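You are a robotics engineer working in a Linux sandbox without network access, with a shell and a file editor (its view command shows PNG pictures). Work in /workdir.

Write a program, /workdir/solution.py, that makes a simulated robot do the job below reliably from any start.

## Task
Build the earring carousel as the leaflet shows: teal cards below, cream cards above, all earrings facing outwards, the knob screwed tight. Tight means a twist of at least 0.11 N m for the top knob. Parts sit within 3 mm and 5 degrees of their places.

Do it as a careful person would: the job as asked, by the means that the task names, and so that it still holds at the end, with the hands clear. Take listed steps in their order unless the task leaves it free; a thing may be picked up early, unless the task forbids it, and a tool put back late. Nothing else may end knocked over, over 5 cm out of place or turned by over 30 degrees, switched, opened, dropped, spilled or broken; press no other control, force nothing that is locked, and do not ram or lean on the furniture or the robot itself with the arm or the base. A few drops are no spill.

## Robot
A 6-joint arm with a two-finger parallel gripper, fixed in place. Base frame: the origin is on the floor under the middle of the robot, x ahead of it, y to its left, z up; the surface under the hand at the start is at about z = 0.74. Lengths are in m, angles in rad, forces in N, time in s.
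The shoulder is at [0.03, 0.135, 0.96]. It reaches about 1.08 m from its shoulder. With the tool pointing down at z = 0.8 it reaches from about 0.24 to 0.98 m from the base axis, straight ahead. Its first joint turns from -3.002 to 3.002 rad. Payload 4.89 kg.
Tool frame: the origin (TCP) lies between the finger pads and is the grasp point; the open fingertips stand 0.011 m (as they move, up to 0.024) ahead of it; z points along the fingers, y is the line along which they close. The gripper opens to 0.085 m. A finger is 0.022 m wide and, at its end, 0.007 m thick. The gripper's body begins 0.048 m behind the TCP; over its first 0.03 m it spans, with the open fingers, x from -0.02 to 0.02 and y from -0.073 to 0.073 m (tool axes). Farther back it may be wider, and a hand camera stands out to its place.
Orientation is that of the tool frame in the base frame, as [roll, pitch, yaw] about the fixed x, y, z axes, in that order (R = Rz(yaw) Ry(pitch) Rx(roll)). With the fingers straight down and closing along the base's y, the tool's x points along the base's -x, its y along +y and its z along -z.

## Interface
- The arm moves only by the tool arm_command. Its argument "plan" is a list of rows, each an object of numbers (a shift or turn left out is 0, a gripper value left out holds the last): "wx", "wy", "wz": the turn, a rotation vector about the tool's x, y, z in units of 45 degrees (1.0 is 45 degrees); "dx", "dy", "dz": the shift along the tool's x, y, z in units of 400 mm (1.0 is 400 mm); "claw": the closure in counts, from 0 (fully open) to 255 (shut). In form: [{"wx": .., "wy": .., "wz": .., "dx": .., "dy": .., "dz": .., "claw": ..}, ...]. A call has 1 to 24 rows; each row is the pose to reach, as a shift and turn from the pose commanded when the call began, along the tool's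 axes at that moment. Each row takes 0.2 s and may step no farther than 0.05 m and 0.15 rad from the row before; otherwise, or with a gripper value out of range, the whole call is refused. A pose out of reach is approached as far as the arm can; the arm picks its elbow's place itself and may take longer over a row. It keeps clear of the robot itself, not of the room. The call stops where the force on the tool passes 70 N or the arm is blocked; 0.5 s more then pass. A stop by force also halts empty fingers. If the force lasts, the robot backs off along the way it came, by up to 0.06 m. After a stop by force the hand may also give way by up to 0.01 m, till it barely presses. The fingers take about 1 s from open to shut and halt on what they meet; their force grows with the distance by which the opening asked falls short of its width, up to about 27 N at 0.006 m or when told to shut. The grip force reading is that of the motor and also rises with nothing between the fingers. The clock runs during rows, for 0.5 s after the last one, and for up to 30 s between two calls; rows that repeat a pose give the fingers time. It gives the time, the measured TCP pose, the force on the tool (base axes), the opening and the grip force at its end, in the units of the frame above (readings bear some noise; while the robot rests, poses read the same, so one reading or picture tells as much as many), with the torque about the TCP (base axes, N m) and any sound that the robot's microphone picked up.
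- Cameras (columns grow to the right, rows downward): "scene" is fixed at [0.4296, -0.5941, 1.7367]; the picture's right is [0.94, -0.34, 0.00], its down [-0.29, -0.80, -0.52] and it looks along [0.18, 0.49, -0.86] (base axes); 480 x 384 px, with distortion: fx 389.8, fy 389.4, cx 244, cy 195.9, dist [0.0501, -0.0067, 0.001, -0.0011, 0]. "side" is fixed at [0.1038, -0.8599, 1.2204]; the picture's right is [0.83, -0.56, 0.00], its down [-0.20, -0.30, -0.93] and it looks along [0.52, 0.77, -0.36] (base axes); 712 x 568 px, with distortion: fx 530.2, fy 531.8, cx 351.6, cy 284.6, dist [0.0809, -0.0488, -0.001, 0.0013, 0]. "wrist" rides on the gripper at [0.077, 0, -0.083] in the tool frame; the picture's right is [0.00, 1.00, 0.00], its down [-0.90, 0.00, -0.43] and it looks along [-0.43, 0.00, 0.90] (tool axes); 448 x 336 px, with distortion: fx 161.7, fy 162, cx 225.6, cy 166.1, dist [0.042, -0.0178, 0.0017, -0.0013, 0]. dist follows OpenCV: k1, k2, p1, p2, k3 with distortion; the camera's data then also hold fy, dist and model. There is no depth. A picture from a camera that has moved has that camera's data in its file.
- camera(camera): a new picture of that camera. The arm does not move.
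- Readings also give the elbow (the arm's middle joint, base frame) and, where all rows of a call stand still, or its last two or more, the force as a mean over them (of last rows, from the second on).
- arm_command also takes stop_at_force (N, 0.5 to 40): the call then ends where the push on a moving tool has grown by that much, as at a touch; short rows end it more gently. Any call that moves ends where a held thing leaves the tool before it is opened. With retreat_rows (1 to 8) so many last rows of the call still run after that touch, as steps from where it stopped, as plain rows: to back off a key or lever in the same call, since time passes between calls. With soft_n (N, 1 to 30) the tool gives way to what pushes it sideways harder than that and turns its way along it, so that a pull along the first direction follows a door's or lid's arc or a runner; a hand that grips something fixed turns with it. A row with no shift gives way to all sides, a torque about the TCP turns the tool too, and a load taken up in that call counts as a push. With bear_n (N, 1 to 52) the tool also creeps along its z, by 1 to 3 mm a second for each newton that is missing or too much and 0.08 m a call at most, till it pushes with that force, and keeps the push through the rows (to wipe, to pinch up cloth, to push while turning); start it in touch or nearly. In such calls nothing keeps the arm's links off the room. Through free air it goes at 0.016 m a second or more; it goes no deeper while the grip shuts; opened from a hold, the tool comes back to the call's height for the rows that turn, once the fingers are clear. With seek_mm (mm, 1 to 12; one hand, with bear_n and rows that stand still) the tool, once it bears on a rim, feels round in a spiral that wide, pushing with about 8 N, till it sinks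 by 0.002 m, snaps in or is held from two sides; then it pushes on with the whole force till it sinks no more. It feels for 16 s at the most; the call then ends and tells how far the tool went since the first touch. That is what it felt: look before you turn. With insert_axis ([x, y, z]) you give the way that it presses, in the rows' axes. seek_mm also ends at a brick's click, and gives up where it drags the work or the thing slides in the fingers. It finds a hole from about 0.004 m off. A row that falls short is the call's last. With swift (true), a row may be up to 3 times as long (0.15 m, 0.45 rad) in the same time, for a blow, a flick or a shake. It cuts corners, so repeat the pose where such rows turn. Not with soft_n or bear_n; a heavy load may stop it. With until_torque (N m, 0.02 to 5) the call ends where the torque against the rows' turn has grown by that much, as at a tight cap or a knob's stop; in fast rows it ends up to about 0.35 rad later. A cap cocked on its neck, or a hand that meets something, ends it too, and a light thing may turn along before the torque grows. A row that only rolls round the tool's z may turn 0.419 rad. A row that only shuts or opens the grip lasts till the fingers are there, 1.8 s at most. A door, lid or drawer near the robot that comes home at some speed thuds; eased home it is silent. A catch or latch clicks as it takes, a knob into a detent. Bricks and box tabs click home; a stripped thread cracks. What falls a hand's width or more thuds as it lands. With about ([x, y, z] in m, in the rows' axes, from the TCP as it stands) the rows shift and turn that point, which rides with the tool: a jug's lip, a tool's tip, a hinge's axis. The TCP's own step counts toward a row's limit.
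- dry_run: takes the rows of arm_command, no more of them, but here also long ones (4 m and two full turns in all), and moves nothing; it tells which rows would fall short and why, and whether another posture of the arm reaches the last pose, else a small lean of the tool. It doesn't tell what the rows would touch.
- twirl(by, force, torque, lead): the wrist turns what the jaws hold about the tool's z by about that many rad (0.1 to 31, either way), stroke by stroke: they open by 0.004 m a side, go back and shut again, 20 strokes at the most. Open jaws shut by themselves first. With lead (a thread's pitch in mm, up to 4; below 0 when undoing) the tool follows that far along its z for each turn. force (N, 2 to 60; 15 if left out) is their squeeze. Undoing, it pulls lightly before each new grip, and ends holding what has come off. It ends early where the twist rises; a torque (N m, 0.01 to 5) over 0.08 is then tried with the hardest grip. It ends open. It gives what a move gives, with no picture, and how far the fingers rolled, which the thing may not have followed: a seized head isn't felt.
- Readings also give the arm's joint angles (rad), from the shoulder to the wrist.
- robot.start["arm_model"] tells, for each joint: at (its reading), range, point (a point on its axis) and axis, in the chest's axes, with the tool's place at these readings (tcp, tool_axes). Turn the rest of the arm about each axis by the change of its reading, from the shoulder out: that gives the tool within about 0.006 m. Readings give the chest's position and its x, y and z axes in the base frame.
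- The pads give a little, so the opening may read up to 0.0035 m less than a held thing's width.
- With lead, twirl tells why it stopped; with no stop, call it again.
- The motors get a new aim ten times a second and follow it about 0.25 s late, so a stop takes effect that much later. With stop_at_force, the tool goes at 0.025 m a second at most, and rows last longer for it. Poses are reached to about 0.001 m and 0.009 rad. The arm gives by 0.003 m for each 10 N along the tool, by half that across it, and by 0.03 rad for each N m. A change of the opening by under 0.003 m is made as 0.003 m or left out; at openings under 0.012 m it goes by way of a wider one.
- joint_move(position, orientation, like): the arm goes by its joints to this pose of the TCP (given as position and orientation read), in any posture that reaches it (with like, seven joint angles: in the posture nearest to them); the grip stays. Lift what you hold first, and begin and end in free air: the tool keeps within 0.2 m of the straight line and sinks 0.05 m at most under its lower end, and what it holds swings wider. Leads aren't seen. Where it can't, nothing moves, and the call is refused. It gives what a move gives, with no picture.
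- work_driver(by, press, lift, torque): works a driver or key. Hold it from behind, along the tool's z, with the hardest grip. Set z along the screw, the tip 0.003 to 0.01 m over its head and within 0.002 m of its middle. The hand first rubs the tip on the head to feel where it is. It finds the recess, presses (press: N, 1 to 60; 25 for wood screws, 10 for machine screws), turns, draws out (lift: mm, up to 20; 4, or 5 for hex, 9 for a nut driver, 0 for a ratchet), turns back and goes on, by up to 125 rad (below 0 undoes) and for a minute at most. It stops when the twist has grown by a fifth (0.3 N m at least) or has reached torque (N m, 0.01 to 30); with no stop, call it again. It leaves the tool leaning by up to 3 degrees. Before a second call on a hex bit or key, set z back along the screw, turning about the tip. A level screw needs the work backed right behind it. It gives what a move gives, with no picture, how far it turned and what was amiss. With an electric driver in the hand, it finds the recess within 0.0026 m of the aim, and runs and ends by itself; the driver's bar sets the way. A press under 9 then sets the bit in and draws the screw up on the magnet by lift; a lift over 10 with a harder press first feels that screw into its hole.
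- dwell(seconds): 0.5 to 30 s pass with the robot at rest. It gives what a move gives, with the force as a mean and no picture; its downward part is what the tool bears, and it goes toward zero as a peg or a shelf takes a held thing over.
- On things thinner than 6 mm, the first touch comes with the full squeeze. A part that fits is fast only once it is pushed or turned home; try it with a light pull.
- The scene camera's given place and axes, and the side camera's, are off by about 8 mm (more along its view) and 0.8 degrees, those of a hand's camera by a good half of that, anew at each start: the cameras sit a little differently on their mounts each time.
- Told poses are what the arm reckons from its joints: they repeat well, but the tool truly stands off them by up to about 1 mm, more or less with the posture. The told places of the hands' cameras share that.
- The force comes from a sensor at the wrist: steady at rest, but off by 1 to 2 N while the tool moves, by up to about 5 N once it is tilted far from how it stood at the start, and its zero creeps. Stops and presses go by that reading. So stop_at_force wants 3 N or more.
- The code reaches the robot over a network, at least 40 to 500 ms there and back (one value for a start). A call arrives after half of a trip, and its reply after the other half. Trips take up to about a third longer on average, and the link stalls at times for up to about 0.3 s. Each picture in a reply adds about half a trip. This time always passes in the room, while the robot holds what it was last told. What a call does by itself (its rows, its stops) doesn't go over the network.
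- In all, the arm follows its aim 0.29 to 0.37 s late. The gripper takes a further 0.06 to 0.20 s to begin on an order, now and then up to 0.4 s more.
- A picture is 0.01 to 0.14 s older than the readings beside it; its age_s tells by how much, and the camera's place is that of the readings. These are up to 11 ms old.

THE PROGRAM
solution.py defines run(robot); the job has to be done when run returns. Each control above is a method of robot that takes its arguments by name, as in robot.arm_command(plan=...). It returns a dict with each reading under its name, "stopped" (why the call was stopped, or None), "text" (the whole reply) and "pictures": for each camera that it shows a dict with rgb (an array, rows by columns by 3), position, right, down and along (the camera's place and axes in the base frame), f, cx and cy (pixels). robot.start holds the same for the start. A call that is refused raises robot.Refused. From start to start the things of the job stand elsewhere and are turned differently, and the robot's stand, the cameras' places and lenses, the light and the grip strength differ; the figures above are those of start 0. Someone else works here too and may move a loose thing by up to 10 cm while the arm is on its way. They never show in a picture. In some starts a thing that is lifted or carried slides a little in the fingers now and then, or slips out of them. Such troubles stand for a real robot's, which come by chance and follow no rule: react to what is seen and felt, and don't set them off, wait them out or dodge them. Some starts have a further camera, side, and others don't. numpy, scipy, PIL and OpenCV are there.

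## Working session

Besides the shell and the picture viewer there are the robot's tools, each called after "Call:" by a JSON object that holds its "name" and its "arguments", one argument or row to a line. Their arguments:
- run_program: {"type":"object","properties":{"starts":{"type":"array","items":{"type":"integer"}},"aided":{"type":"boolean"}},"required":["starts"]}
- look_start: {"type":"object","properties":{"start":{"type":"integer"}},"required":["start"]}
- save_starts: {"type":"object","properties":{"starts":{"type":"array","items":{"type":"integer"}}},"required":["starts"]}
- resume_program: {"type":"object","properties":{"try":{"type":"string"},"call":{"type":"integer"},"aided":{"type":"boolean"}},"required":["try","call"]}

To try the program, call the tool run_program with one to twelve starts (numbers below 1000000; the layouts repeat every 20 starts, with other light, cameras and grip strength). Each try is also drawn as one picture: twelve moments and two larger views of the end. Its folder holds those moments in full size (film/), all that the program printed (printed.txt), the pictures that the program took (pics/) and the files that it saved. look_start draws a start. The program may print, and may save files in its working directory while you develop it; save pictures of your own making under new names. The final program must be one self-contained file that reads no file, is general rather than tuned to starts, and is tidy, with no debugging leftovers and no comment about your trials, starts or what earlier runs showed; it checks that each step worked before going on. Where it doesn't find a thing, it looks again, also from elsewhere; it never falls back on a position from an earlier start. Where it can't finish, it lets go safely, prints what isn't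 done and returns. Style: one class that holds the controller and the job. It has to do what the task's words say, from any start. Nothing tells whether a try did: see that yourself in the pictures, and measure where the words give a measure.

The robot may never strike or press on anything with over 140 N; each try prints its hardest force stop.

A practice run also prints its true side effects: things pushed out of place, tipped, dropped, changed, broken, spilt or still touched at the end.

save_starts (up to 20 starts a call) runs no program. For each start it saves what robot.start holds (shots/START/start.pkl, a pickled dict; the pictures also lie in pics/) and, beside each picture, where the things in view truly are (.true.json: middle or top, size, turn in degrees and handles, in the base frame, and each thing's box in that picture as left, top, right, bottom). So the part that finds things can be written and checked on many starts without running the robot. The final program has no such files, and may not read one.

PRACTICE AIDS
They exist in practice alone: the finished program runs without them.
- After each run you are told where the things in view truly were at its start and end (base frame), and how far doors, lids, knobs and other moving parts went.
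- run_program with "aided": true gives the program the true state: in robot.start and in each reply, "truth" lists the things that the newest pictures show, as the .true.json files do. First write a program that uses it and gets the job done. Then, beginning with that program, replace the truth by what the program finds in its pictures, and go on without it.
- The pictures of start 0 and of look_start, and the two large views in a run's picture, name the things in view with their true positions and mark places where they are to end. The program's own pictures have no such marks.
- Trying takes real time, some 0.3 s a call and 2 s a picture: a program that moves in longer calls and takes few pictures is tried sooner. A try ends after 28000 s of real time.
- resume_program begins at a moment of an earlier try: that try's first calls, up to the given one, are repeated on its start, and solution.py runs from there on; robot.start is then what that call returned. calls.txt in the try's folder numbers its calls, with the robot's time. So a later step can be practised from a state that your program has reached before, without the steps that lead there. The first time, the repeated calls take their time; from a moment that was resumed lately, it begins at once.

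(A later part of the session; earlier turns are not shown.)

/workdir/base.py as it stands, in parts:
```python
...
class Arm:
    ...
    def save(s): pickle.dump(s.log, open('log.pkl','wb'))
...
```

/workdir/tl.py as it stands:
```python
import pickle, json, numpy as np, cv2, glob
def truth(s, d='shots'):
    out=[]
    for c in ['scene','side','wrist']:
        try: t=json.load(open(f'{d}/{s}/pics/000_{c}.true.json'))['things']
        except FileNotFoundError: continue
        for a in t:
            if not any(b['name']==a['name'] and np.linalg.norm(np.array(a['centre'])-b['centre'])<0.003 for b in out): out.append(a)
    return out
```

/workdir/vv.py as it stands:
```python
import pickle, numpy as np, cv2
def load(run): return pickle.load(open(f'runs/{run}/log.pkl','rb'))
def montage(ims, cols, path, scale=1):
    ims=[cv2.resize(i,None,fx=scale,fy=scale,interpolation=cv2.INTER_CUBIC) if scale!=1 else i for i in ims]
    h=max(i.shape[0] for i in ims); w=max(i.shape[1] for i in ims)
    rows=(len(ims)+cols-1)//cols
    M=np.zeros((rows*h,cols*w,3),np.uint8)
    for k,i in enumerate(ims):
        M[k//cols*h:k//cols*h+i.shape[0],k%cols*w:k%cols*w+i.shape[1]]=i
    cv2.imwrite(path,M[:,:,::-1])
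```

```bash
cd /workdir && tail -75 runs/079_start1012/calls.txt | cut -c1-200; ls runs/079_start1012/pics | tail -40; cat show.py; cat off.py; cat mk.sh
```

```text
727 1716.2 s arm_command
728 1716.4 s camera
729 1717.7 s dry_run
730 1722.0 s arm_command
731 1722.2 s camera
732 1723.6 s dry_run
733 1729.3 s arm_command
734 1734.6 s arm_command
735 1734.9 s camera
736 1736.2 s dry_run
737 1739.2 s arm_command
738 1739.5 s camera
739 1742.8 s dry_run
740 1748.5 s arm_command
741 1752.9 s arm_command
742 1753.2 s camera
743 1758.2 s arm_command
744 1759.6 s arm_command
745 1760.5 s dry_run
746 1762.8 s arm_command
747 1763.0 s camera
748 1764.3 s dry_run
749 1766.5 s arm_command
750 1766.7 s camera
751 1769.0 s dry_run
752 1774.7 s arm_command
753 1779.3 s arm_command
754 1779.6 s camera
755 1782.2 s dry_run
756 1785.3 s arm_command
757 1785.5 s camera
758 1788.6 s dry_run
759 1794.3 s arm_command
760 1798.8 s arm_command
761 1799.1 s camera
762 1802.4 s dry_run
763 1808.1 s arm_command
764 1812.4 s arm_command
765 1812.6 s camera
766 1816.6 s dry_run
767 1819.9 s arm_command
768 1820.1 s camera
769 1825.4 s arm_command
770 1826.9 s arm_command
771 1827.9 s dry_run
772 1833.6 s arm_command
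773 1838.9 s arm_command
774 1839.2 s camera
775 1841.0 s arm_command
776 1842.5 s arm_command
777 1843.5 s dry_run
778 1845.3 s arm_command
779 1845.6 s camera
780 1847.5 s arm_command
781 1849.0 s arm_command
782 1849.9 s dry_run
783 1851.8 s arm_command
784 1852.0 s camera
785 1853.9 s arm_command
786 1855.2 s arm_command
787 1856.0 s dry_run
788 1857.8 s arm_command
789 1858.1 s camera
790 1860.0 s arm_command
791 1861.4 s arm_command
792 1862.5 s dry_run
793 1864.3 s arm_command
794 1864.6 s camera
795 1866.5 s arm_command
796 1868.0 s arm_command
797 1868.9 s dry_run
798 1870.8 s arm_command
799 1871.0 s camera
800 1872.8 s arm_command
801 1874.3 s arm_command
779_wrist.json
779_wrist.png
783_wrist.json
783_wrist.png
786_wrist.json
786_wrist.png
789_wrist.json
789_wrist.png
793_wrist.json
793_wrist.png
797_wrist.json
797_wrist.png
801_wrist.json
801_wrist.png
806_wrist.json
806_wrist.png
809_wrist.json
809_wrist.png
813_wrist.json
813_wrist.png
816_wrist.json
816_wrist.png
820_wrist.json
820_wrist.png
824_wrist.json
824_wrist.png
827_wrist.json
827_wrist.png
834_wrist.json
834_wrist.png
839_wrist.json
839_wrist.png
844_wrist.json
844_wrist.png
849_wrist.json
849_wrist.png
854_wrist.json
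854_wrist.png
859_wrist.json
859_wrist.png
exec(open('off.py').read())
# usage: show.py scale cols run:k[:x0,y0,w,h] ...
sc=float(sys.argv[1]); cols=int(sys.argv[2]); ims=[]; cache={}
for a in sys.argv[3:]:
    p=a.split(':'); 
    if p[0] not in cache: cache[p[0]]=restore(p[0])
    B=cache[p[0]]; k=int(p[1].rstrip('r')); setstate(B,B.L['views'][k]); v=view(B,k)
    im=draw(B,v,scale=sc) if not p[1].endswith('r') else cv2.resize(np.clip(v.rgb,0,255).astype(np.uint8),None,fx=sc,fy=sc,interpolation=cv2.INTER_CUBIC)
    if len(p)>2: x,y,w,h=(int(int(q)*sc) for q in p[2].split(',')); im=im[y:y+h,x:x+w].copy()
    cv2.putText(im,a[:3]+a[9:].split(':')[0]+':'+p[1],(3,14),0,0.5,(255,255,0),1); ims.append(im)
montage(ims,cols,'v/a.png')
import glob,pickle,time,sys
for f in sorted(glob.glob('src/*.py')): exec(compile(open(f).read() if f<'src/c' else '',f,'exec'))
exec(compile(''.join(open(f).read() for f in sorted(glob.glob('src/[c-y]_*.py'))),'cls','exec'))
from vv import montage
from tl import truth
np.set_printoptions(precision=2,suppress=True,linewidth=170)
class Fake:
    def __init__(s,start): s.start=pickle.load(open(f'shots/{start%20}/start.pkl','rb'))
    def camera(s,camera): return {'pictures':{'wrist':s.pic}}
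def replay(B,e):
    B.robot.pic=e['pic']; B.tool=lambda:e['tool']; B.reading=dict(B.reading,width=e.get('width',0.085)); v=B.snap(); v.tag=e['tag']; v.e=e; return v
def draw(B,v,things=None,scale=3):
    im=cv2.resize(np.clip(v.rgb,0,255).astype(np.uint8),None,fx=scale,fy=scale,interpolation=cv2.INTER_CUBIC)
    for t in things or B.things:
        pose=inverse(B.camera(v))@t.pose
        for pts,n,mat in visible_edges(v,t.model,pose,B.in_the_way(v,t)):
            px=project(v,apply(pose,pts)); miss,found=find_edges(v,px,n,mat,2)
            for p,m,f in zip(px,miss,found):
                cv2.circle(im,tuple(np.round((p+.5)*scale-.5).astype(int).tolist()),1,(0,255,0) if f and abs(m)<.9 else (255,0,0),-1)
    return im
TN={'foot':'carousel foot','ring':'bearing ring','spacer':'spacer tube','knob':'top knob','rack':'card rack','teal card':'earring card','cream card':'earring card','other card':'earring card'}
def err(name,pose,T):
    c=apply(pose,[0,0,SHAPES[name].height/2]); m=[t for t in T if t['name']==TN.get(name,name)]
    if not m: return None
    t=min(m,key=lambda t:np.linalg.norm(np.array(t['centre'])-c))
    e=np.r_[(c-t['centre'])*1e3, wrap(heading(pose)-t['yaw']*DEG,QUARTER)/DEG if ('tier' in name or 'card' in name or name=='rack') else 0]
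    return e.round(1)
def new(name,pose=None): return SimpleNamespace(name=name,model=SHAPES[name],pose=np.eye(4) if pose is None else pose)
def restore(run,k=None):
    L=pickle.load(open(f'runs/{run}/log.pkl','rb')); B=CarouselBuilder(Fake(int(run.split('start')[1])))
    B.L=L
    P=[p for f in sorted(glob.glob(f'runs/{run}/pic[0-9].pkl')) for p in pickle.load(open(f,'rb'))]
    for v,p in zip(L['views'],P): v['pic']=p
    if L['maps']: _,B.clutter_gap,B.clutter_top=L["maps"]
    setstate(B,L["end"] if k is None else L["views"][k]); return B
def setstate(B,e):
    B.things=[make(n,p,b) for n,p,b in e['things']]
    for t in B.things: t.base=None if t.base is None else B.things[t.base]
    B.held=None if e['held'] is None else B.things[e['held']]; B.in_hand=e['in_hand']; B.mount=e['mount']; B.table=e['table']; B.gains=e.get('gains',B.gains); B.aim=e['aim']; B.opening=e["opening"]; B.edge=e.get("edge",B.edge); B.edge_length=1.297
    for t,x in zip(B.things,e.get("extra",[])): t.lost,t.done,t.face=x; t.face=None if t.face is None else t.face.reshape(24,32,3)
def view(B,k): return replay(B,B.L['views'][k])
cat src/*.py > final.py; python3 mkexp.py "$@"; python3 -m py_compile solution.py; python3 -m pyflakes final.py 2>/dev/null
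```

View /workdir/runs/079_start1012/film.png

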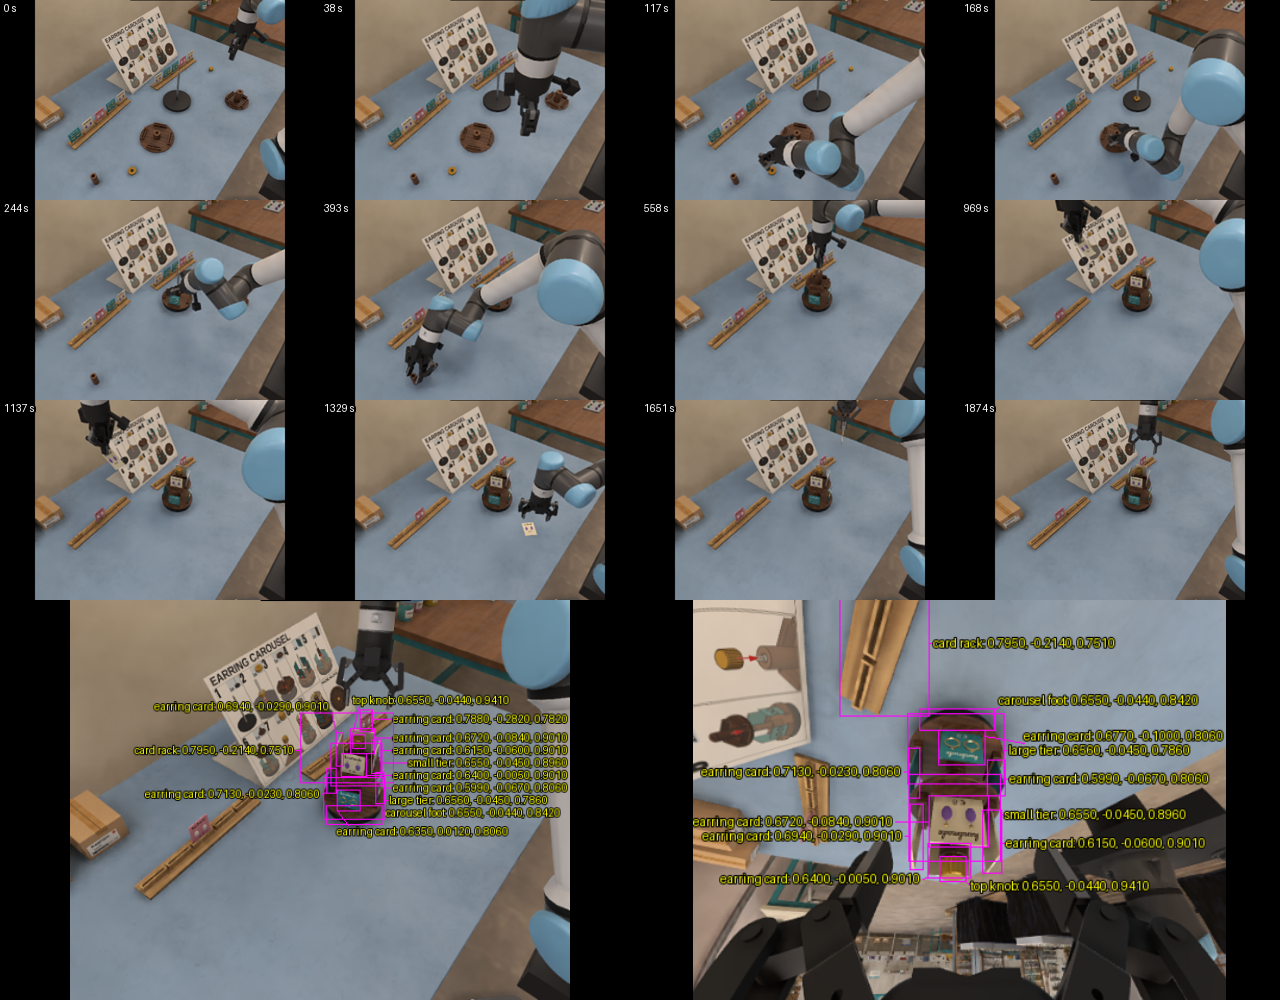

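```bash
cd /workdir && cat mkexp.py | head -150; sed -n 560,730p runs/079_start1012/calls.txt | awk '{printf "%s:%s:%s ", $1,$2,substr($4,1,3)} END {print ""}'
```

```text
# usage: mk.sh "dict(drops={'card':1},steps=2)" run:view:skip[:s]   (":s" = from scratch, not resumed)
import sys,pickle,zlib,base64,numpy as np
exp=eval(sys.argv[1]) if len(sys.argv)>1 else {}
states=[]
for a in sys.argv[2:]:
    p=a.split(':'); L=pickle.load(open(f'runs/{p[0]}/log.pkl','rb')); V=L['views']
    n=int(p[0].split('start')[1])
    st0=pickle.load(open(f'shots/{n if n<20 else n%20}/start.pkl','rb'))
    scratch=len(p)>3
    k=int(p[1]) if p[1] else next(k for k,v in enumerate(V) if v['tag'] in('pick','grasp'))
    e={a:b for a,b in V[k].items() if a not in('pic','truth')}
    e['start']={'pictures':{'wrist':st0['pictures']['wrist']},'arm_model':st0['arm_model'],'chest position':st0['chest position']}
    e['maps']=tuple(m if m.dtype==bool else m.astype(np.float16).astype(np.float32) for m in L['maps']); e['resume']=not scratch
    e['at']=st0['position'] if scratch else e['tool'][:3,3]; e['skip']=int(p[2]) if p[2] else e['step']
    print(a,'view',k,'call',e['n'],'skip',e['skip']); states.append(e)
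exp['states']=states
open('solution.py','w').write(open('final.py').read()+'\nimport pickle,zlib,base64\nEXP=pickle.loads(zlib.decompress(base64.b64decode(%r)))\n'%base64.b64encode(zlib.compress(pickle.dumps(exp)))+open('dev_wrap.py').read())
560:1275.0:dry 561:1278.3:arm 562:1278.5:cam 563:1280.9:dry 564:1283.6:arm 565:1283.8:cam 566:1300.1:dry 567:1303.0:arm 568:1305.5:arm 569:1306.8:arm 570:1312.5:arm 571:1318.2:arm 572:1323.8:arm 573:1325.9:arm 574:1326.7:dry 575:1329.0:arm 576:1329.2:cam 577:1345.0:dry 578:1348.2:arm 579:1350.8:arm 580:1352.0:arm 581:1357.9:arm 582:1363.6:arm 583:1369.2:arm 584:1371.3:arm 585:1372.2:dry 586:1374.5:arm 587:1374.7:cam 588:1380.1:dry 589:1382.4:arm 590:1384.9:arm 591:1386.2:arm 592:1391.9:arm 593:1397.5:arm 594:1403.3:arm 595:1405.3:arm 596:1406.2:dry 597:1408.6:arm 598:1408.8:cam 599:1411.0:dry 600:1413.3:arm 601:1415.8:arm 602:1417.1:arm 603:1421.0:arm 604:1423.0:arm 605:1423.7:dry 606:1428.2:arm 607:1428.5:cam 608:1434.7:dry 609:1439.9:arm 610:1442.4:arm 611:1443.7:arm 612:1449.4:arm 613:1455.2:arm 614:1460.8:arm 615:1463.7:arm 616:1465.7:arm 617:1466.4:dry 618:1470.6:arm 619:1470.9:cam 620:1471.7:dry 621:1474.6:arm 622:1474.8:cam 623:1476.6:dry 624:1480.6:arm 625:1480.9:cam 626:1486.3:dry 627:1492.0:arm 628:1494.4:arm 629:1496.9:arm 630:1498.2:arm 631:1503.9:arm 632:1505.5:arm 633:1507.6:arm 634:1508.4:dry 635:1513.6:arm 636:1513.8:cam 637:1514.8:dry 638:1518.8:arm 639:1521.4:arm 640:1522.7:arm 641:1525.7:arm 642:1527.8:arm 643:1528.9:dry 644:1534.5:arm 645:1536.6:arm 646:1536.8:cam 647:1538.0:dry 648:1543.7:arm 649:1549.4:arm 650:1550.5:arm 651:1551.5:arm 652:1553.8:arm 653:1555.8:arm 654:1557.5:arm 655:1558.3:dry 656:1564.0:arm 657:1569.9:arm 658:1572.5:arm 659:1572.8:cam 660:1574.3:dry 661:1578.2:arm 662:1578.4:cam 663:1580.9:dry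 664:1584.4:arm 665:1584.6:cam 666:1587.8:dry 667:1591.9:arm 668:1592.1:cam 669:1592.8:dry 670:1596.3:arm 671:1596.5:cam 672:1597.3:dry 673:1603.0:arm 674:1604.0:arm 675:1604.3:cam 676:1605.0:dry 677:1608.6:arm 678:1608.9:cam 679:1609.6:dry 680:1613.1:arm 681:1613.3:cam 682:1614.1:dry 683:1617.8:arm 684:1618.0:cam 685:1618.9:dry 686:1622.2:arm 687:1622.4:cam 688:1623.4:dry 689:1628.4:arm 690:1628.6:cam 691:1629.3:dry 692:1632.8:arm 693:1633.1:cam 694:1634.0:dry 695:1637.6:arm 696:1637.8:cam 697:1645.7:dry 698:1651.4:arm 699:1653.2:arm 700:1653.5:cam 701:1656.1:dry 702:1660.4:arm 703:1660.6:cam 704:1664.3:dry 705:1669.5:arm 706:1669.8:cam 707:1671.0:arm 708:1674.9:arm 709:1676.4:arm 710:1678.0:arm 711:1679.5:arm 712:1680.7:dry 713:1685.9:arm 714:1686.2:cam 715:1687.5:dry 716:1689.1:arm 717:1689.4:cam 718:1690.9:dry 719:1696.6:arm 720:1700.8:arm 721:1701.1:cam 722:1702.7:dry 723:1708.3:arm 724:1710.2:arm 725:1710.5:cam 726:1712.1:dry 727:1716.2:arm 728:1716.4:cam 729:1717.7:dry 730:1722.0:arm 
```

```bash
cd /workdir && awk '$2>800 && $2<1340' runs/079_start1012/calls.txt | awk '{printf "%s:%s:%s ", $1,$2,substr($4,1,3)} END {print ""}'; ls runs/079_start1012/pics | grep png | tr '\n' ' '
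```

```text
307:800.2:arm 308:802.5:arm 309:804.1:arm 310:805.8:arm 311:806.3:dry 312:811.6:arm 313:811.8:cam 314:813.2:arm 315:817.0:arm 316:818.5:arm 317:820.3:arm 318:821.8:arm 319:823.0:dry 320:828.1:arm 321:828.3:cam 322:829.5:dry 323:832.8:arm 324:833.0:cam 325:833.7:dry 326:838.0:arm 327:838.2:cam 328:839.5:arm 329:841.8:arm 330:843.8:arm 331:845.5:arm 332:846.0:dry 333:851.5:arm 334:851.7:cam 335:853.1:arm 336:856.9:arm 337:858.4:arm 338:860.0:arm 339:861.3:arm 340:862.3:dry 341:867.0:arm 342:867.2:cam 343:868.4:dry 344:872.3:arm 345:872.5:cam 346:873.2:dry 347:879.5:arm 348:879.7:cam 349:881.0:arm 350:883.3:arm 351:885.3:arm 352:887.0:arm 353:887.5:dry 354:893.2:arm 355:896.1:arm 356:896.4:cam 357:897.7:arm 358:900.7:arm 359:901.8:arm 360:902.0:dry 361:903.7:arm 362:904.0:cam 363:905.3:dry 364:908.6:arm 365:908.8:cam 366:913.3:dry 367:916.9:arm 368:917.2:cam 369:920.1:dry 370:923.6:arm 371:923.8:cam 372:928.0:dry 373:930.5:arm 374:930.7:cam 375:932.0:arm 376:935.4:arm 377:936.5:arm 378:936.7:dry 379:938.4:arm 380:938.6:cam 381:940.0:arm 382:943.1:arm 383:944.2:arm 384:944.5:dry 385:946.1:arm 386:946.3:cam 387:947.7:dry 388:951.0:arm 389:951.3:cam 390:953.5:dry 391:957.0:arm 392:957.2:cam 393:960.4:dry 394:964.4:arm 395:964.7:cam 396:965.4:dry 397:969.1:arm 398:969.3:cam 399:970.1:dry 400:975.8:arm 401:976.0:cam 402:976.7:dry 403:980.2:arm 404:980.4:cam 405:981.1:dry 406:984.6:arm 407:984.8:cam 408:985.6:dry 409:989.3:arm 410:989.5:cam 411:990.4:dry 412:993.9:arm 413:994.1:cam 414:994.9:dry 415:1000.0:arm 416:1000.2:cam 417:1001.0:dry 418:1004.5:arm 419:1004.7:cam 420:1005.5:dry 421:1009.2:arm 422:1009.4:cam 423:1019.4:dry 424:1025.1:arm 425:1027.0:arm 426:1027.2:cam 427:1029.6:dry 428:1034.9:arm 429:1035.2:cam 430:1038.5:dry 431:1042.7:arm 432:1042.9:cam 433:1044.3:arm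 434:1047.5:arm 435:1048.6:arm 436:1048.9:dry 437:1050.5:arm 438:1050.8:cam 439:1052.1:dry 440:1055.3:arm 441:1055.6:cam 442:1057.7:dry 443:1061.2:arm 444:1061.4:cam 445:1064.3:dry 446:1068.3:arm 447:1068.6:cam 448:1069.3:dry 449:1072.9:arm 450:1073.2:cam 451:1073.9:dry 452:1079.6:arm 453:1079.8:cam 454:1080.6:dry 455:1084.0:arm 456:1084.3:cam 457:1085.1:dry 458:1088.5:arm 459:1088.8:cam 460:1089.5:dry 461:1093.2:arm 462:1093.4:cam 463:1094.3:dry 464:1097.7:arm 465:1098.0:cam 466:1098.7:dry 467:1103.8:arm 468:1104.0:cam 469:1104.8:dry 470:1108.3:arm 471:1108.5:cam 472:1109.3:dry 473:1113.0:arm 474:1113.2:cam 475:1118.7:dry 476:1120.8:arm 477:1121.0:cam 478:1121.7:dry 479:1126.2:arm 480:1126.4:cam 481:1127.2:dry 482:1131.4:arm 483:1131.7:cam 484:1132.5:dry 485:1135.7:arm 486:1136.0:cam 487:1136.7:dry 488:1140.1:arm 489:1140.4:cam 490:1141.2:dry 491:1145.2:arm 492:1145.5:cam 493:1146.3:dry 494:1150.2:arm 495:1150.5:cam 496:1151.2:dry 497:1154.5:arm 498:1154.7:cam 499:1155.5:dry 500:1159.0:arm 501:1159.3:cam 502:1160.5:dry 503:1165.2:arm 504:1165.5:cam 505:1172.3:arm 506:1172.9:dry 507:1177.0:arm 508:1179.7:arm 509:1181.3:arm 510:1182.8:arm 511:1183.9:dry 512:1189.0:arm 513:1189.2:cam 514:1193.6:dry 515:1196.8:arm 516:1197.1:cam 517:1198.8:dry 518:1202.7:arm 519:1202.9:cam 520:1206.8:dry 521:1209.5:arm 522:1209.7:cam 523:1212.7:dry 524:1218.4:arm 525:1219.5:arm 526:1219.7:cam 527:1220.2:dry 528:1223.1:arm 529:1223.3:cam 530:1223.8:dry 531:1226.7:arm 532:1227.0:cam 533:1227.5:dry 534:1230.4:arm 535:1230.6:cam 536:1231.3:dry 537:1234.3:arm 538:1234.5:cam 539:1235.2:dry 540:1238.1:arm 541:1238.3:cam 542:1238.8:dry 543:1241.7:arm 544:1241.9:cam 545:1242.5:dry 546:1245.8:arm 547:1246.0:cam 548:1246.6:dry 549:1249.5:arm 550:1249.8:cam 551:1250.4:dry 552:1253.5:arm 553:1253.7:cam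 554:1262.2:dry 555:1266.3:arm 556:1266.5:cam 557:1268.3:dry 558:1271.3:arm 559:1271.6:cam 560:1275.0:dry 561:1278.3:arm 562:1278.5:cam 563:1280.9:dry 564:1283.6:arm 565:1283.8:cam 566:1300.1:dry 567:1303.0:arm 568:1305.5:arm 569:1306.8:arm 570:1312.5:arm 571:1318.2:arm 572:1323.8:arm 573:1325.9:arm 574:1326.7:dry 575:1329.0:arm 576:1329.2:cam 
000_scene.png 000_side.png 000_wrist.png 004_wrist.png 008_wrist.png 012_wrist.png 016_wrist.png 020_wrist.png 024_wrist.png 029_wrist.png 033_wrist.png 038_wrist.png 041_wrist.png 045_wrist.png 049_wrist.png 053_wrist.png 057_wrist.png 060_wrist.png 066_wrist.png 071_wrist.png 081_wrist.png 085_wrist.png 088_wrist.png 094_wrist.png 098_wrist.png 109_wrist.png 112_wrist.png 116_wrist.png 124_wrist.png 133_wrist.png 136_wrist.png 139_wrist.png 147_wrist.png 156_wrist.png 159_wrist.png 163_wrist.png 172_wrist.png 180_wrist.png 185_wrist.png 189_wrist.png 198_wrist.png 209_wrist.png 212_wrist.png 215_wrist.png 221_wrist.png 224_wrist.png 234_wrist.png 237_wrist.png 242_wrist.png 245_wrist.png 248_wrist.png 251_wrist.png 254_wrist.png 258_wrist.png 261_wrist.png 266_wrist.png 269_wrist.png 279_wrist.png 282_wrist.png 287_wrist.png 290_wrist.png 293_wrist.png 296_wrist.png 299_wrist.png 304_wrist.png 308_wrist.png 322_wrist.png 325_wrist.png 328_wrist.png 335_wrist.png 344_wrist.png 347_wrist.png 350_wrist.png 357_wrist.png 366_wrist.png 369_wrist.png 372_wrist.png 379_wrist.png 387_wrist.png 391_wrist.png 394_wrist.png 402_wrist.png 408_wrist.png 411_wrist.png 414_wrist.png 418_wrist.png 421_wrist.png 427_wrist.png 433_wrist.png 436_wrist.png 439_wrist.png 442_wrist.png 446_wrist.png 449_wrist.png 452_wrist.png 455_wrist.png 458_wrist.png 461_wrist.png 464_wrist.png 467_wrist.png 470_wrist.png 475_wrist.png 478_wrist.png 481_wrist.png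 487_wrist.png 490_wrist.png 493_wrist.png 496_wrist.png 499_wrist.png 503_wrist.png 506_wrist.png 509_wrist.png 512_wrist.png 515_wrist.png 518_wrist.png 521_wrist.png 524_wrist.png 527_wrist.png 530_wrist.png 533_wrist.png 536_wrist.png 540_wrist.png 543_wrist.png 546_wrist.png 549_wrist.png 552_wrist.png 555_wrist.png 564_wrist.png 568_wrist.png 571_wrist.png 574_wrist.png 578_wrist.png 581_wrist.png 584_wrist.png 587_wrist.png 590_wrist.png 593_wrist.png 596_wrist.png 599_wrist.png 602_wrist.png 605_wrist.png 609_wrist.png 612_wrist.png 615_wrist.png 618_wrist.png 630_wrist.png 641_wrist.png 653_wrist.png 662_wrist.png 674_wrist.png 677_wrist.png 681_wrist.png 692_wrist.png 702_wrist.png 716_wrist.png 719_wrist.png 722_wrist.png 725_wrist.png 728_wrist.png 732_wrist.png 735_wrist.png 738_wrist.png 741_wrist.png 744_wrist.png 747_wrist.png 750_wrist.png 753_wrist.png 758_wrist.png 761_wrist.png 764_wrist.png 772_wrist.png 775_wrist.png 779_wrist.png 783_wrist.png 786_wrist.png 789_wrist.png 793_wrist.png 797_wrist.png 801_wrist.png 806_wrist.png 809_wrist.png 813_wrist.png 816_wrist.png 820_wrist.png 824_wrist.png 827_wrist.png 834_wrist.png 839_wrist.png 844_wrist.png 849_wrist.png 854_wrist.png 859_wrist.png 
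```

```bash
cd /workdir && python3 - <<'E'
from PIL import Image,ImageDraw
import numpy as np
ks=[357,366,369,372,379,387,391,394,402,408,411,414,418,421,427,433]
ims=[]
for k in ks:
    im=Image.open(f'runs/079_start1012/pics/{k:03d}_wrist.png').convert('RGB'); ImageDraw.Draw(im).text((3,3),str(k),fill='yellow'); ims.append(np.array(im))
Image.fromarray(np.vstack([np.hstack(ims[i:i+4]) for i in range(0,16,4)])).save('v/a.png')
E
```

```text
(no output)
```

View /workdir/v/a.png

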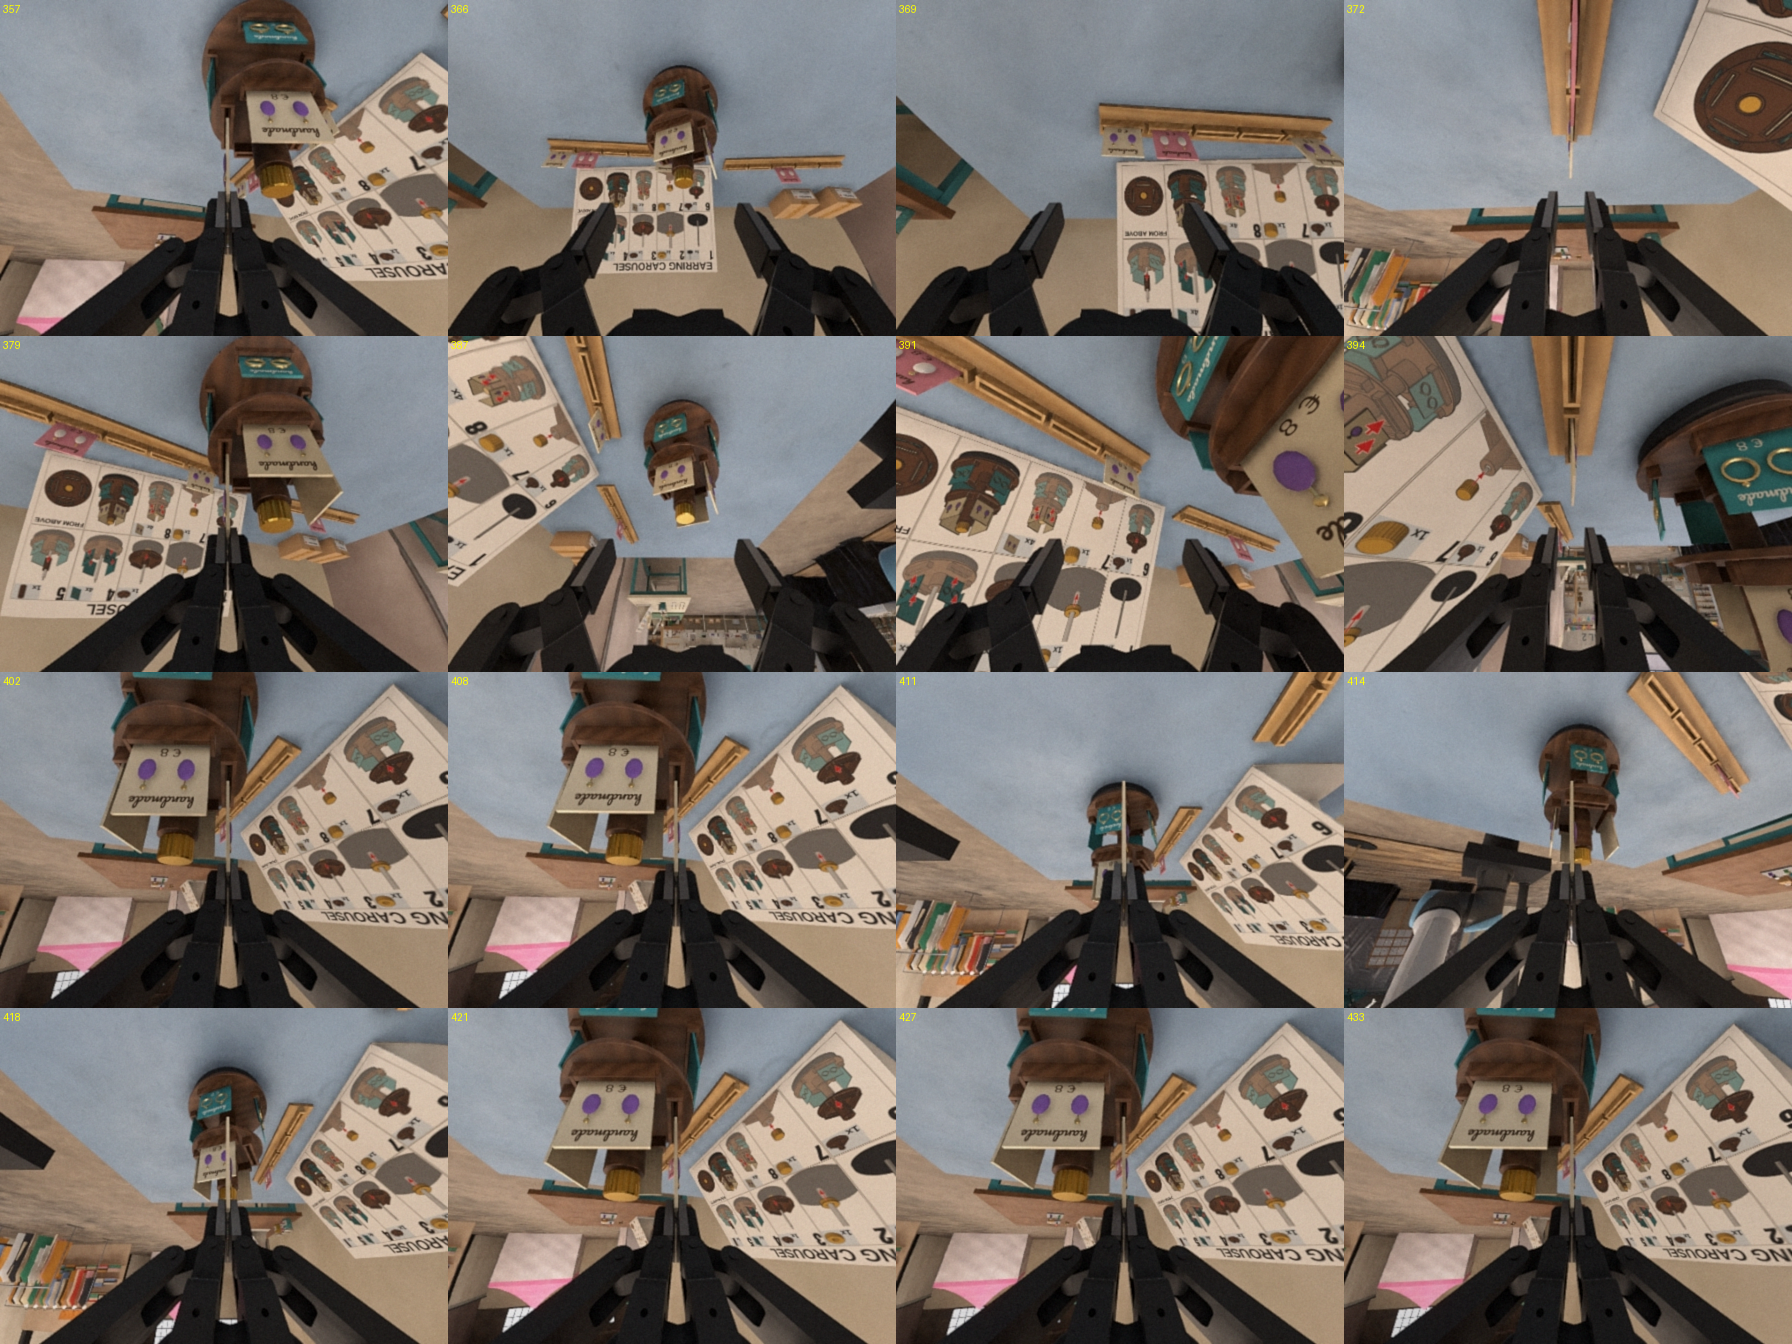

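```bash
cd /workdir && cp final.py final_079.py && cat dev_wrap.py && cat ls.sh && sed -n 255,330p src/e_job.py
```

```text
# ---- development wrapper
import pickle, time, traceback, builtins
TN={'foot':'carousel foot','ring':'bearing ring','spacer':'spacer tube','knob':'top knob','rack':'card rack','teal card':'earring card','cream card':'earring card','other card':'earring card'}
np.set_printoptions(precision=1,suppress=True,linewidth=200)
class Dev(CarouselBuilder):
    def __init__(s,robot):
        s.st=None; s.skip=0; s.rng=np.random.default_rng(int(abs(robot.start['position'][0])*1e4)+EXP.get('seed',0)); s.cut=None; s.dropped={}
        if EXP.get('states'):
            s.st=st=min(EXP['states'],key=lambda e:np.linalg.norm(np.subtract(e['at'],robot.start['position'])))
            super().__init__(SimpleNamespace(start={**st['start'],**{k:v for k,v in robot.start.items() if k not in('pictures','arm_model','chest position')}}))
            s.things=[make(n,p,b) for n,p,b in st['things']]
            for k,t in enumerate(s.things):
                t.base=None if t.base is None else s.things[t.base]; t.face=np.full((24,32,3),np.nan)
                t.done=bool(t.base) and 'tier' in t.base.name
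                if "extra" in st: t.lost,t.done,t.face=st["extra"][k]; t.face=None if t.face is None else t.face.reshape(24,32,3)
            s.held=None if st['held'] is None else s.things[st['held']]; s.in_hand=st['in_hand']; s.mount=st['mount']; s.table=st['table']
            if st['resume']: s.aim=st['aim']; s.opening=st['opening']
            s.maps=st['maps']; _,s.clutter_gap,s.clutter_top=s.maps; s.edge=st["edge"]; s.edge_length=1.297; s.skip=st['skip']
            v=pinhole(st['start']['pictures']['wrist']); v.usable=v.valid; s.last_view=v
        else: super().__init__(robot)
        s.views=[]; s.f=open('log.txt','w'); s.truth=robot.start.get('truth',[]); s.calls=[]; s.states=[]
        class P:
            Refused=robot.Refused; start=robot.start
            def __getattr__(p,n):
                def call(**k):
                    if s.n>EXP.get('limit',700): raise SystemExit('call limit')
                    if n=='arm_command' and s.cut is not None:
                        cut,s.cut=s.cut,None; plan=k['plan']; j=int(cut*len(plan)); plan=(plan+plan[-1:]*2)[:min(j+3,24)]
                        plan=[dict(r,claw=round(255*(1-(s.held.model.width+0.012)/0.085))) if i>=j else r for i,r in enumerate(plan)]
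                        s.log('   INJECT',s.held.name,'row',j,'of',len(k['plan'])); robot.arm_command(plan=plan); s.n+=1
                        r=dict(robot.arm_command(plan=[dict(claw=255)]*3)); r['stopped']='stopped in row 0: the held thing left the tool'
                    else: r=getattr(robot,n)(**k)
                    s.truth=r.get('truth',s.truth)
                    if n=='camera': s.pic={a:b for a,b in r['pictures'][k['camera']].items()}
                    else:
                        s.calls.append((n,{a:b for a,b in k.items() if a!='plan'},{a:b for a,b in r.items() if a not in('text','pictures','arm_model')}))
                        if n=='arm_command' and 'out of reach' in r['text']: s.log('   SHORT',r['text'].split('out of reach')[1][:160],r['joint angles'])
                        if n=='arm_command' and (r['stopped'] or r.get('sound')): s.log('   STOP',list(k.values())[1:],str(r['stopped'])[11:52],r['position'],r['ft_force'],r['width'],r.get('sound',''))
                        if n not in('arm_command','twirl','dry_run'): s.log('  ',n,{a:b for a,b in k.items() if a!='plan'},{a:(b[:60] if a=='stopped' and b and n=='arm_command' else b) for a,b in r.items() if a not in('text','pictures','arm_model','truth','chest axes','chest position','elbow','joint angles','clock','orientation',"joints allow a turn about the tool's z of")})
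                    s.n+=1
                    if n=='twirl': s.log('   TEXT',r['stopped'],r['fingers rolled'],r.get('sound',''),[(a['name'][:5],a['centre'],a['yaw'],a.get('tilt')) for a in s.truth if a['name'] in('top knob','small tier','large tier','carousel foot')])
                    if n not in('camera','dry_run') and 'truth' in r: s.watch(r)
                    return r
                return call
        s.n=0; s.was=None; s.robot=P()
    def log(s,*a): builtins.print(f"[{s.n} {s.reading['clock']:.0f}s]",*a,file=s.f,flush=True)
    def err(s,t,pose=None):
        pose=t.pose if pose is None else pose
        c=apply(pose,[0,0,t.model.height/2]); m=[a for a in s.truth if a['name']==TN.get(t.name,t.name)]
        if not m: return ''
        a=min(m,key=lambda a:np.linalg.norm(np.array(a['centre'])-c))
        return f"err {(c-a['centre'])*1e3} yaw {wrap(heading(pose)-a['yaw']*DEG,QUARTER)/DEG if 'tier' in t.name or 'card' in t.name else 0:.1f} tilt {a.get('tilt')}"
    def watch(s,r):
        T=shift(*r['position'])@turn(*Rotation.from_euler('xyz',r['orientation']).as_rotvec())
        if not hasattr(s,'seen'): s.seen=[]
        for a in s.truth:
            c=np.array(a['centre']); m=[b for b in s.seen if b['name']==a['name']]; b=min(m,key=lambda b:np.linalg.norm(c-b['centre'])) if m else None
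            d=np.linalg.norm(c-b['centre']) if b else 9
            if d>0.03: s.seen.append(dict(a)); continue
            turned=abs(wrap((a['yaw']-b['yaw'])*DEG))/DEG if a.get('tilt',0)<30 else 0
            if d>0.0028 or abs(a.get('tilt',0)-b.get('tilt',0))>5 or turned>2.5:
                if np.linalg.norm(c-T[:3,3])>0.075 and not any(not t.base and np.linalg.norm(middle(t)-c)<0.05 and 'card' in t.name for t in s.things): s.log('   MOVED',a['name'],b['centre'],b['yaw'],b.get('tilt'),'->',a['centre'],a['yaw'],a.get('tilt'),'tool',r['position'])
                b.update(a)
        if s.held:
            t=s.held; m=[a for a in s.truth if a['name']==TN.get(t.name,t.name)]
            if m:
                c=apply(T@s.in_hand,[0,0,t.model.height/2]); a=min(m,key=lambda a:np.linalg.norm(np.array(a['centre'])-c))
                d=np.r_[apply(inverse(T),a['centre'])*1e3,a.get('tilt',0)]
                if s.was is None: s.was=d; s.t0=r['clock']
                elif np.abs(d-s.was)[:3].max()>1.6 or abs(d-s.was)[3]>2.5:
                    s.log('   SLIDE',t.name,'world',T[:3,:3]@(d-s.was)[:3],'tilt',s.was[3],'->',d[3],'at',a['centre'],'after',round(r['clock']-s.t0,1),'w',r['width']); s.was=d
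        else: s.was=None
    def state(s): return dict(things=[(t.name,t.pose,next((k for k,o in enumerate(s.things) if o is t.base),None)) for t in s.things],held=next((k for k,o in enumerate(s.things) if o is s.held),None),in_hand=s.in_hand,mount=s.mount,table=s.table,gains=s.gains,extra=[(t.lost,t.done,None) for t in s.things],step=getattr(s,'step',0),edge=s.edge,aim=s.aim,opening=s.opening,n=s.n)
    def snap(s):
        v=super().snap(); v.k=len(s.views); L=[t.name for t in s.things if t.lost]; L and L!=getattr(s,'L0',0) and s.log('  LOST',L,'v',v.k); s.L0=L; s.views.append(dict(pic=s.pic,tool=v.tool,width=s.reading['width'],truth=s.truth,tag=traceback.extract_stack()[-2].name,**s.state())); return v
    def fit(s,group,views,spread,reaches,pivot=None):
        r=super().fit(group,views,spread,reaches,pivot); s.lastfit=r; s.pivot=group[0].pose if pivot is None else pivot; return r
    def fitstr(s): return f"{s.lastfit[1]:.0f}/{s.lastfit[2]:.0f} move {step_between(s.pivot,s.lastfit[0]@s.pivot)*[1e3,1e3,1e3,57.3,57.3,57.3]}"
    def measure(s,thing,views,*a,**k):
        r=super().measure(thing,views,*a,**k); s.log('  measure',thing.name,'v',[v.k for v in views],r,s.fitstr(),s.err(thing)); return r
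    def check_hold(s,view):
        h=s.in_hand; b=s.fit([s.held],[view],np.zeros(6),(2,))[1]; r=super().check_hold(view); s.log('  hold','CHANGED' if not np.allclose(h,s.in_hand) else 'kept',b,s.held.name,'v',view.k,s.fitstr(),s.err(s.held)); return r
    def rise(s,*a,**k):
        if s.held and s.was is None: s.watch(s.reading)
        return super().rise(*a,**k)
    def check_seated(s,thing):
        r=super().check_seated(thing); s.log('  seated',thing.name,s.fitstr(),s.err(thing)); return r
    def spot(s,thing,views):
        r=super().spot(thing,views); s.log('  spot',thing.name,round(r[0],2),s.err(thing,r[1])); return r
    def calibrate(s,views):
        r=super().calibrate(views); s.log('  calib',round(r,2),step_between(CAMERA_MOUNT,s.mount)*1e3,round(s.table,4)); return r
    def survey(s):
        super().survey(); s.log('found',[t.name[0] for t in s.things if 'card' in t.name]); s.log('edge',s.edge[:2,3]*1e3,heading(s.edge)/DEG,s.edge_length); s.maps=(np.zeros(MAP_SIZE,bool),s.clutter_gap.astype(np.float32),s.clutter_top.astype(np.float32))
        for t in s.things[:8]: s.log('   ',t.name,s.err(t))
    def pick(s,thing,grip):
        P=thing.pose@grip; s.log('PICK',thing.name,'tilt',round(np.degrees(np.arcsin(-P[2,0]))),'gyaw',round(np.degrees(heading(grip@DOWN)),1),'roll',round(s.links(P).roll,1),'span',round(s.links(P).span,2),'gaps',s.gaps(P,thing.model.width+SPARE,s.obstacles(thing))*1e3)
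        r=super().pick(thing,grip); s.log('  picked w',s.reading['width'],s.err(thing,s.tool()@s.in_hand)); return r
    def enter(s,carrier,seat,*a,**k):
        goal=carrier.pose@seat; P=s.holding_at(goal); s.log('  ENTER roll',round(s.links(P).roll,1),'gaps',s.gaps(P,s.opening_for(s.held,True),s.obstacles(s.held))*1e3,'held',s.err(s.held,s.tool()@s.in_hand))
        r=super().enter(carrier,seat,*a,**k); s.log('  entered',step_between(carrier.pose@seat,r)[:2]*1e3,'h',round(s.held_height(r)*1e3,1),'F',s.reading['ft_force']); return r
    def feel_for_hole(s):
        z=s.tool()[2,3]; r=super().feel_for_hole(); s.log('  FEEL',r,round((s.tool()[2,3]-z)*1e3,1),s.reading['stopped'],s.reading['ft_force'],[a['centre'] for a in s.truth if a['name'] in('top knob','carousel foot')]); return r
    def persist(s,name,step):
        s.step=getattr(s,'step',-1)+1
        if s.step<s.skip or s.step>=s.skip+EXP.get('steps',99) or s.step not in EXP.get('only',range(99)): return True
        s.log('STEP',s.step,name)
        def logged():
            try: step()
            except RuntimeError: raise
            except Exception: s.log('BUG',traceback.format_exc()); raise
        r=super().persist(name,logged)
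        if not r and EXP.get('go on') and s.step:
            for t in s.things:
                if t.lost or 'card' in t.name and not t.base: t.lost=False; t.done=True
            return True
        return r
    def hover_over(s,carrier,seat,height):
        p=EXP.get('drops',{}).get('card' if 'card' in s.held.name else s.held.name,0)
        if not s.dropped.get(s.step) and s.rng.random()<p: s.cut=s.rng.uniform(*EXP.get('when',(0,1)))
        s.dropped[s.step]=True
        return super().hover_over(carrier,seat,height)
    def pstr(s,t): return f"at {(middle(t)-[0,0,s.table])*1e3} lean {leaning(t.pose)/DEG:.0f} x_up {t.pose[2,0]:.2f} top {np.arctan2(*t.pose[1::-1,2])/DEG:.0f} base {t.base and t.base.name} {s.err(t)}"
    def search(s,thing,views):
        t=time.process_time(); r=super().search(thing,views); s.log('  search',thing.name,[v.k for v in views],round(r,2),s.pstr(thing),'cpu',round(time.process_time()-t,1)); return r
    def locate(s,thing):
        super().locate(thing); s.log('  LOCATED',thing.name,s.pstr(thing))
    def face(s,card,view):
        s.lastface=super().face(card,view); return s.lastface
    def read_card(s,card):
        r=super().read_card(card); s.log('  read',r,'pattern',round(pattern(s.lastface),2),'lettering',round(float(lettering(s.lastface)),2)); return r
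    def drag(s,card,poses,holds):
        r=super().drag(card,poses,holds); s.log('  DRAG',r,len(poses),s.pstr(card)); return r
    def poke(s,card):
        b=s.pstr(card); r=super().poke(card); s.log('  POKE',r,r and (round(heading(s.tried[-1])/DEG),(s.tried[-1][:3,3]-[0,0,s.table])*1e3),'from',b[:60]); return r
    def rehearse(s,path):
        try: super().rehearse(path)
        except RuntimeError: s.log('  REHEARSE',path[-1][:3,3]*1e3,path[-1][:3,2],s.calls[-1][2].get('would fall short')); pickle.dump(path,open('path%d.pkl'%s.n,'wb')); raise
    def let_go(s,pose,base):
        s.log('  let go at',round(s.held_height(pose)*1e3,1),'F',s.reading['ft_force']); super().let_go(pose,base)
def run(robot):
    B=Dev(robot); t=time.time()
    globals()['print']=lambda *a:(B.log('PRINT',*a),builtins.print(*a))
    try: exec(EXP.get('code','B.build()'),{**globals(),'B':B})
    except BaseException: B.log(traceback.format_exc()); builtins.print(traceback.format_exc()[-300:])
    B.log('real',round(time.time()-t),'cpu',round(time.process_time()),'pics',len(B.views))
    P=[v.pop('pic') for v in B.views]
    for k in range(0,len(P),60): pickle.dump(P[k:k+60],open('pic%d.pkl'%(k//60),'wb'))
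    pickle.dump(dict(views=B.views,calls=B.calls,maps=getattr(B,'maps',None),end=B.state()),open('log.pkl','wb'))
# usage: ls.sh run  - story of a run
sed 's/  */ /g' runs/$1/log.txt | grep -E "${2:-STEP|INJECT|PRINT|LOCATED|PICK|let go|DRAG|POKE|LOST|Error|real}" | cut -c1-${3:-135}
                 for spot in self.free_spots(card) for yaw in YAWS]
        obstacles = self.obstacles(card)
        self.set_down(min(goals, key=lambda goal: self.effort(self.holding_at(goal), 30 * MM, obstacles)
                          + self.detour(self.holding_at(goal))))
        card.lost = True

    def drag(self, card, motions, spots):
        """Presses the shut fingers on a spot of a card and takes it through as many motions as there is room for.

        Returns whether any spot served.
        """
        obstacles, best = self.obstacles(card), (np.inf, [])
        for tilt, spot, yaw in product(PUSH_TILTS, spots, YAWS + np.arctan2(*card.pose[1::-1, 2])):
            start = pointing_at(apply(card.pose, spot) + [0, 0, MM], yaw, tilt)
            path = [motion @ start for motion in motions]
            cost = 30 * np.linalg.norm(spot - spots[0]) + 4 * abs(tilt) + self.detour(start)
            if cost - len(path) / 2 < best[0] and self.can_reach(shift(z=HOVER) @ start):
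                efforts = (self.effort(pose, 0.0, obstacles, tight=True) for pose in path[::3])
                efforts = list(takewhile(np.isfinite, efforts))
                path = path[:3 * len(efforts)]
                if len(path) >= min(5, len(motions)):
                    best = min(best, (cost + np.mean(efforts) - len(path) / 2, path), key=lambda option: option[0])
        path = best[1]
        if path:
            self.travel(shift(z=HOVER / 2) @ path[0], 0.0)
            lowest = apply(path[0], hand_shape(0).fingers)[:, 2].min()
            self.glide(shift(z=self.table - lowest) @ path[0], 3 * MM, stop_at_force=3)
            level = shift(z=self.aim[2, 3] - path[0][2, 3] - PRESS_DEPTH)
            self.drive([level @ path[0]] * 2, stop_at_force=20)
            self.drive([level @ pose for pose in path], stop_at_force=12)
            card.pose = self.aim @ inverse(level @ path[0]) @ card.pose
            self.rise(HOVER, 8 * MM)
        return bool(path)

    def shove(self, card, points, spots):
        """Slides a card along a level path."""
        lengths = lengths_along(points)
        places = resample(points, lengths, np.linspace(0, lengths[-1], int(lengths[-1] / (4 * MM)) + 2))[:72]
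        return self.drag(card, [shift(*place - places[0]) for place in places], spots)

    def swivel(self, card, angle, spots):
        """Turns a flat card. It is kept sliding in small circles, so that it takes little twist."""
        centre, angles = middle(card), np.linspace(0, angle, int(abs(angle) / 0.03) + 5)
        circling = [10 * MM * np.array([np.cos(0.4 * k) - 1, np.sin(0.4 * k), 0]) for k in range(len(angles))]
        motions = [shift(*centre + aside) @ turn(z=yaw) @ shift(*-centre) for yaw, aside in zip(angles, circling)]
        return self.drag(card, motions, spots)

    def strokes(self, thing):
        """Level strokes against a thing's rim, as (cost, fingertip's frame), the most promising first."""
        obstacles, room, skin = self.obstacles(thing), self.room(thing), apply(thing.pose, thing.model.skin)
        found = []
        for bearing in YAWS:
            way = turn(z=bearing)[:3, 0]
            swept = [skin + way * run + [0, 0, MM] for run in np.arange(5, 50, 8) * MM]
            rubbing = np.isfinite(obstacles.query(swept, distance_upper_bound=3 * MM)[0]).sum(axis=1).mean()
            end = middle(thing) + STROKE * way
            cost = rubbing / 8 - min(room[cells_of(end)], 50 * MM) / (25 * MM)
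            cost += 20 * max(np.linalg.norm((end - self.shoulder)[:2]) - 0.85, 0)
            if self.beyond_edge(end) > -30 * MM:
                continue
            for aside, depth in product(np.linspace(-0.9, 0.9, 7) * thing.model.radius, (9 * MM, 4 * MM)):
                frame = shift(*middle(thing)[:2]) @ turn(z=bearing) @ shift(y=aside)
                band = apply(inverse(frame), skin)
                band = band[np.abs(band[:, 1]) < 6 * MM]
                if len(band):
                    rim = band[band[:, 0] < band[:, 0].min() + 4 * MM]
                    frame = frame @ shift(rim[:, 0].min(), 0, max(rim[:, 2].max() - depth, self.table))
                    glancing = 1.7 * abs(aside) / thing.model.radius + 4 * MM / depth
                    found.append((cost + glancing + self.staleness(frame), frame))
        return sorted(found, key=lambda stroke: stroke[0])

    def poke(self, thing):
        """Pushes a thing by its rim with the shut fingers, the way that frees it best. Returns whether it could."""
        obstacles, own, hand = self.obstacles(thing), cKDTree(apply(thing.pose, thing.model.skin)), hand_shape(0)

        def clear(pose, others, points):
```

```bash
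cd /workdir && sh mk.sh "dict(limit=1500)"
```

```text
(no output)
```

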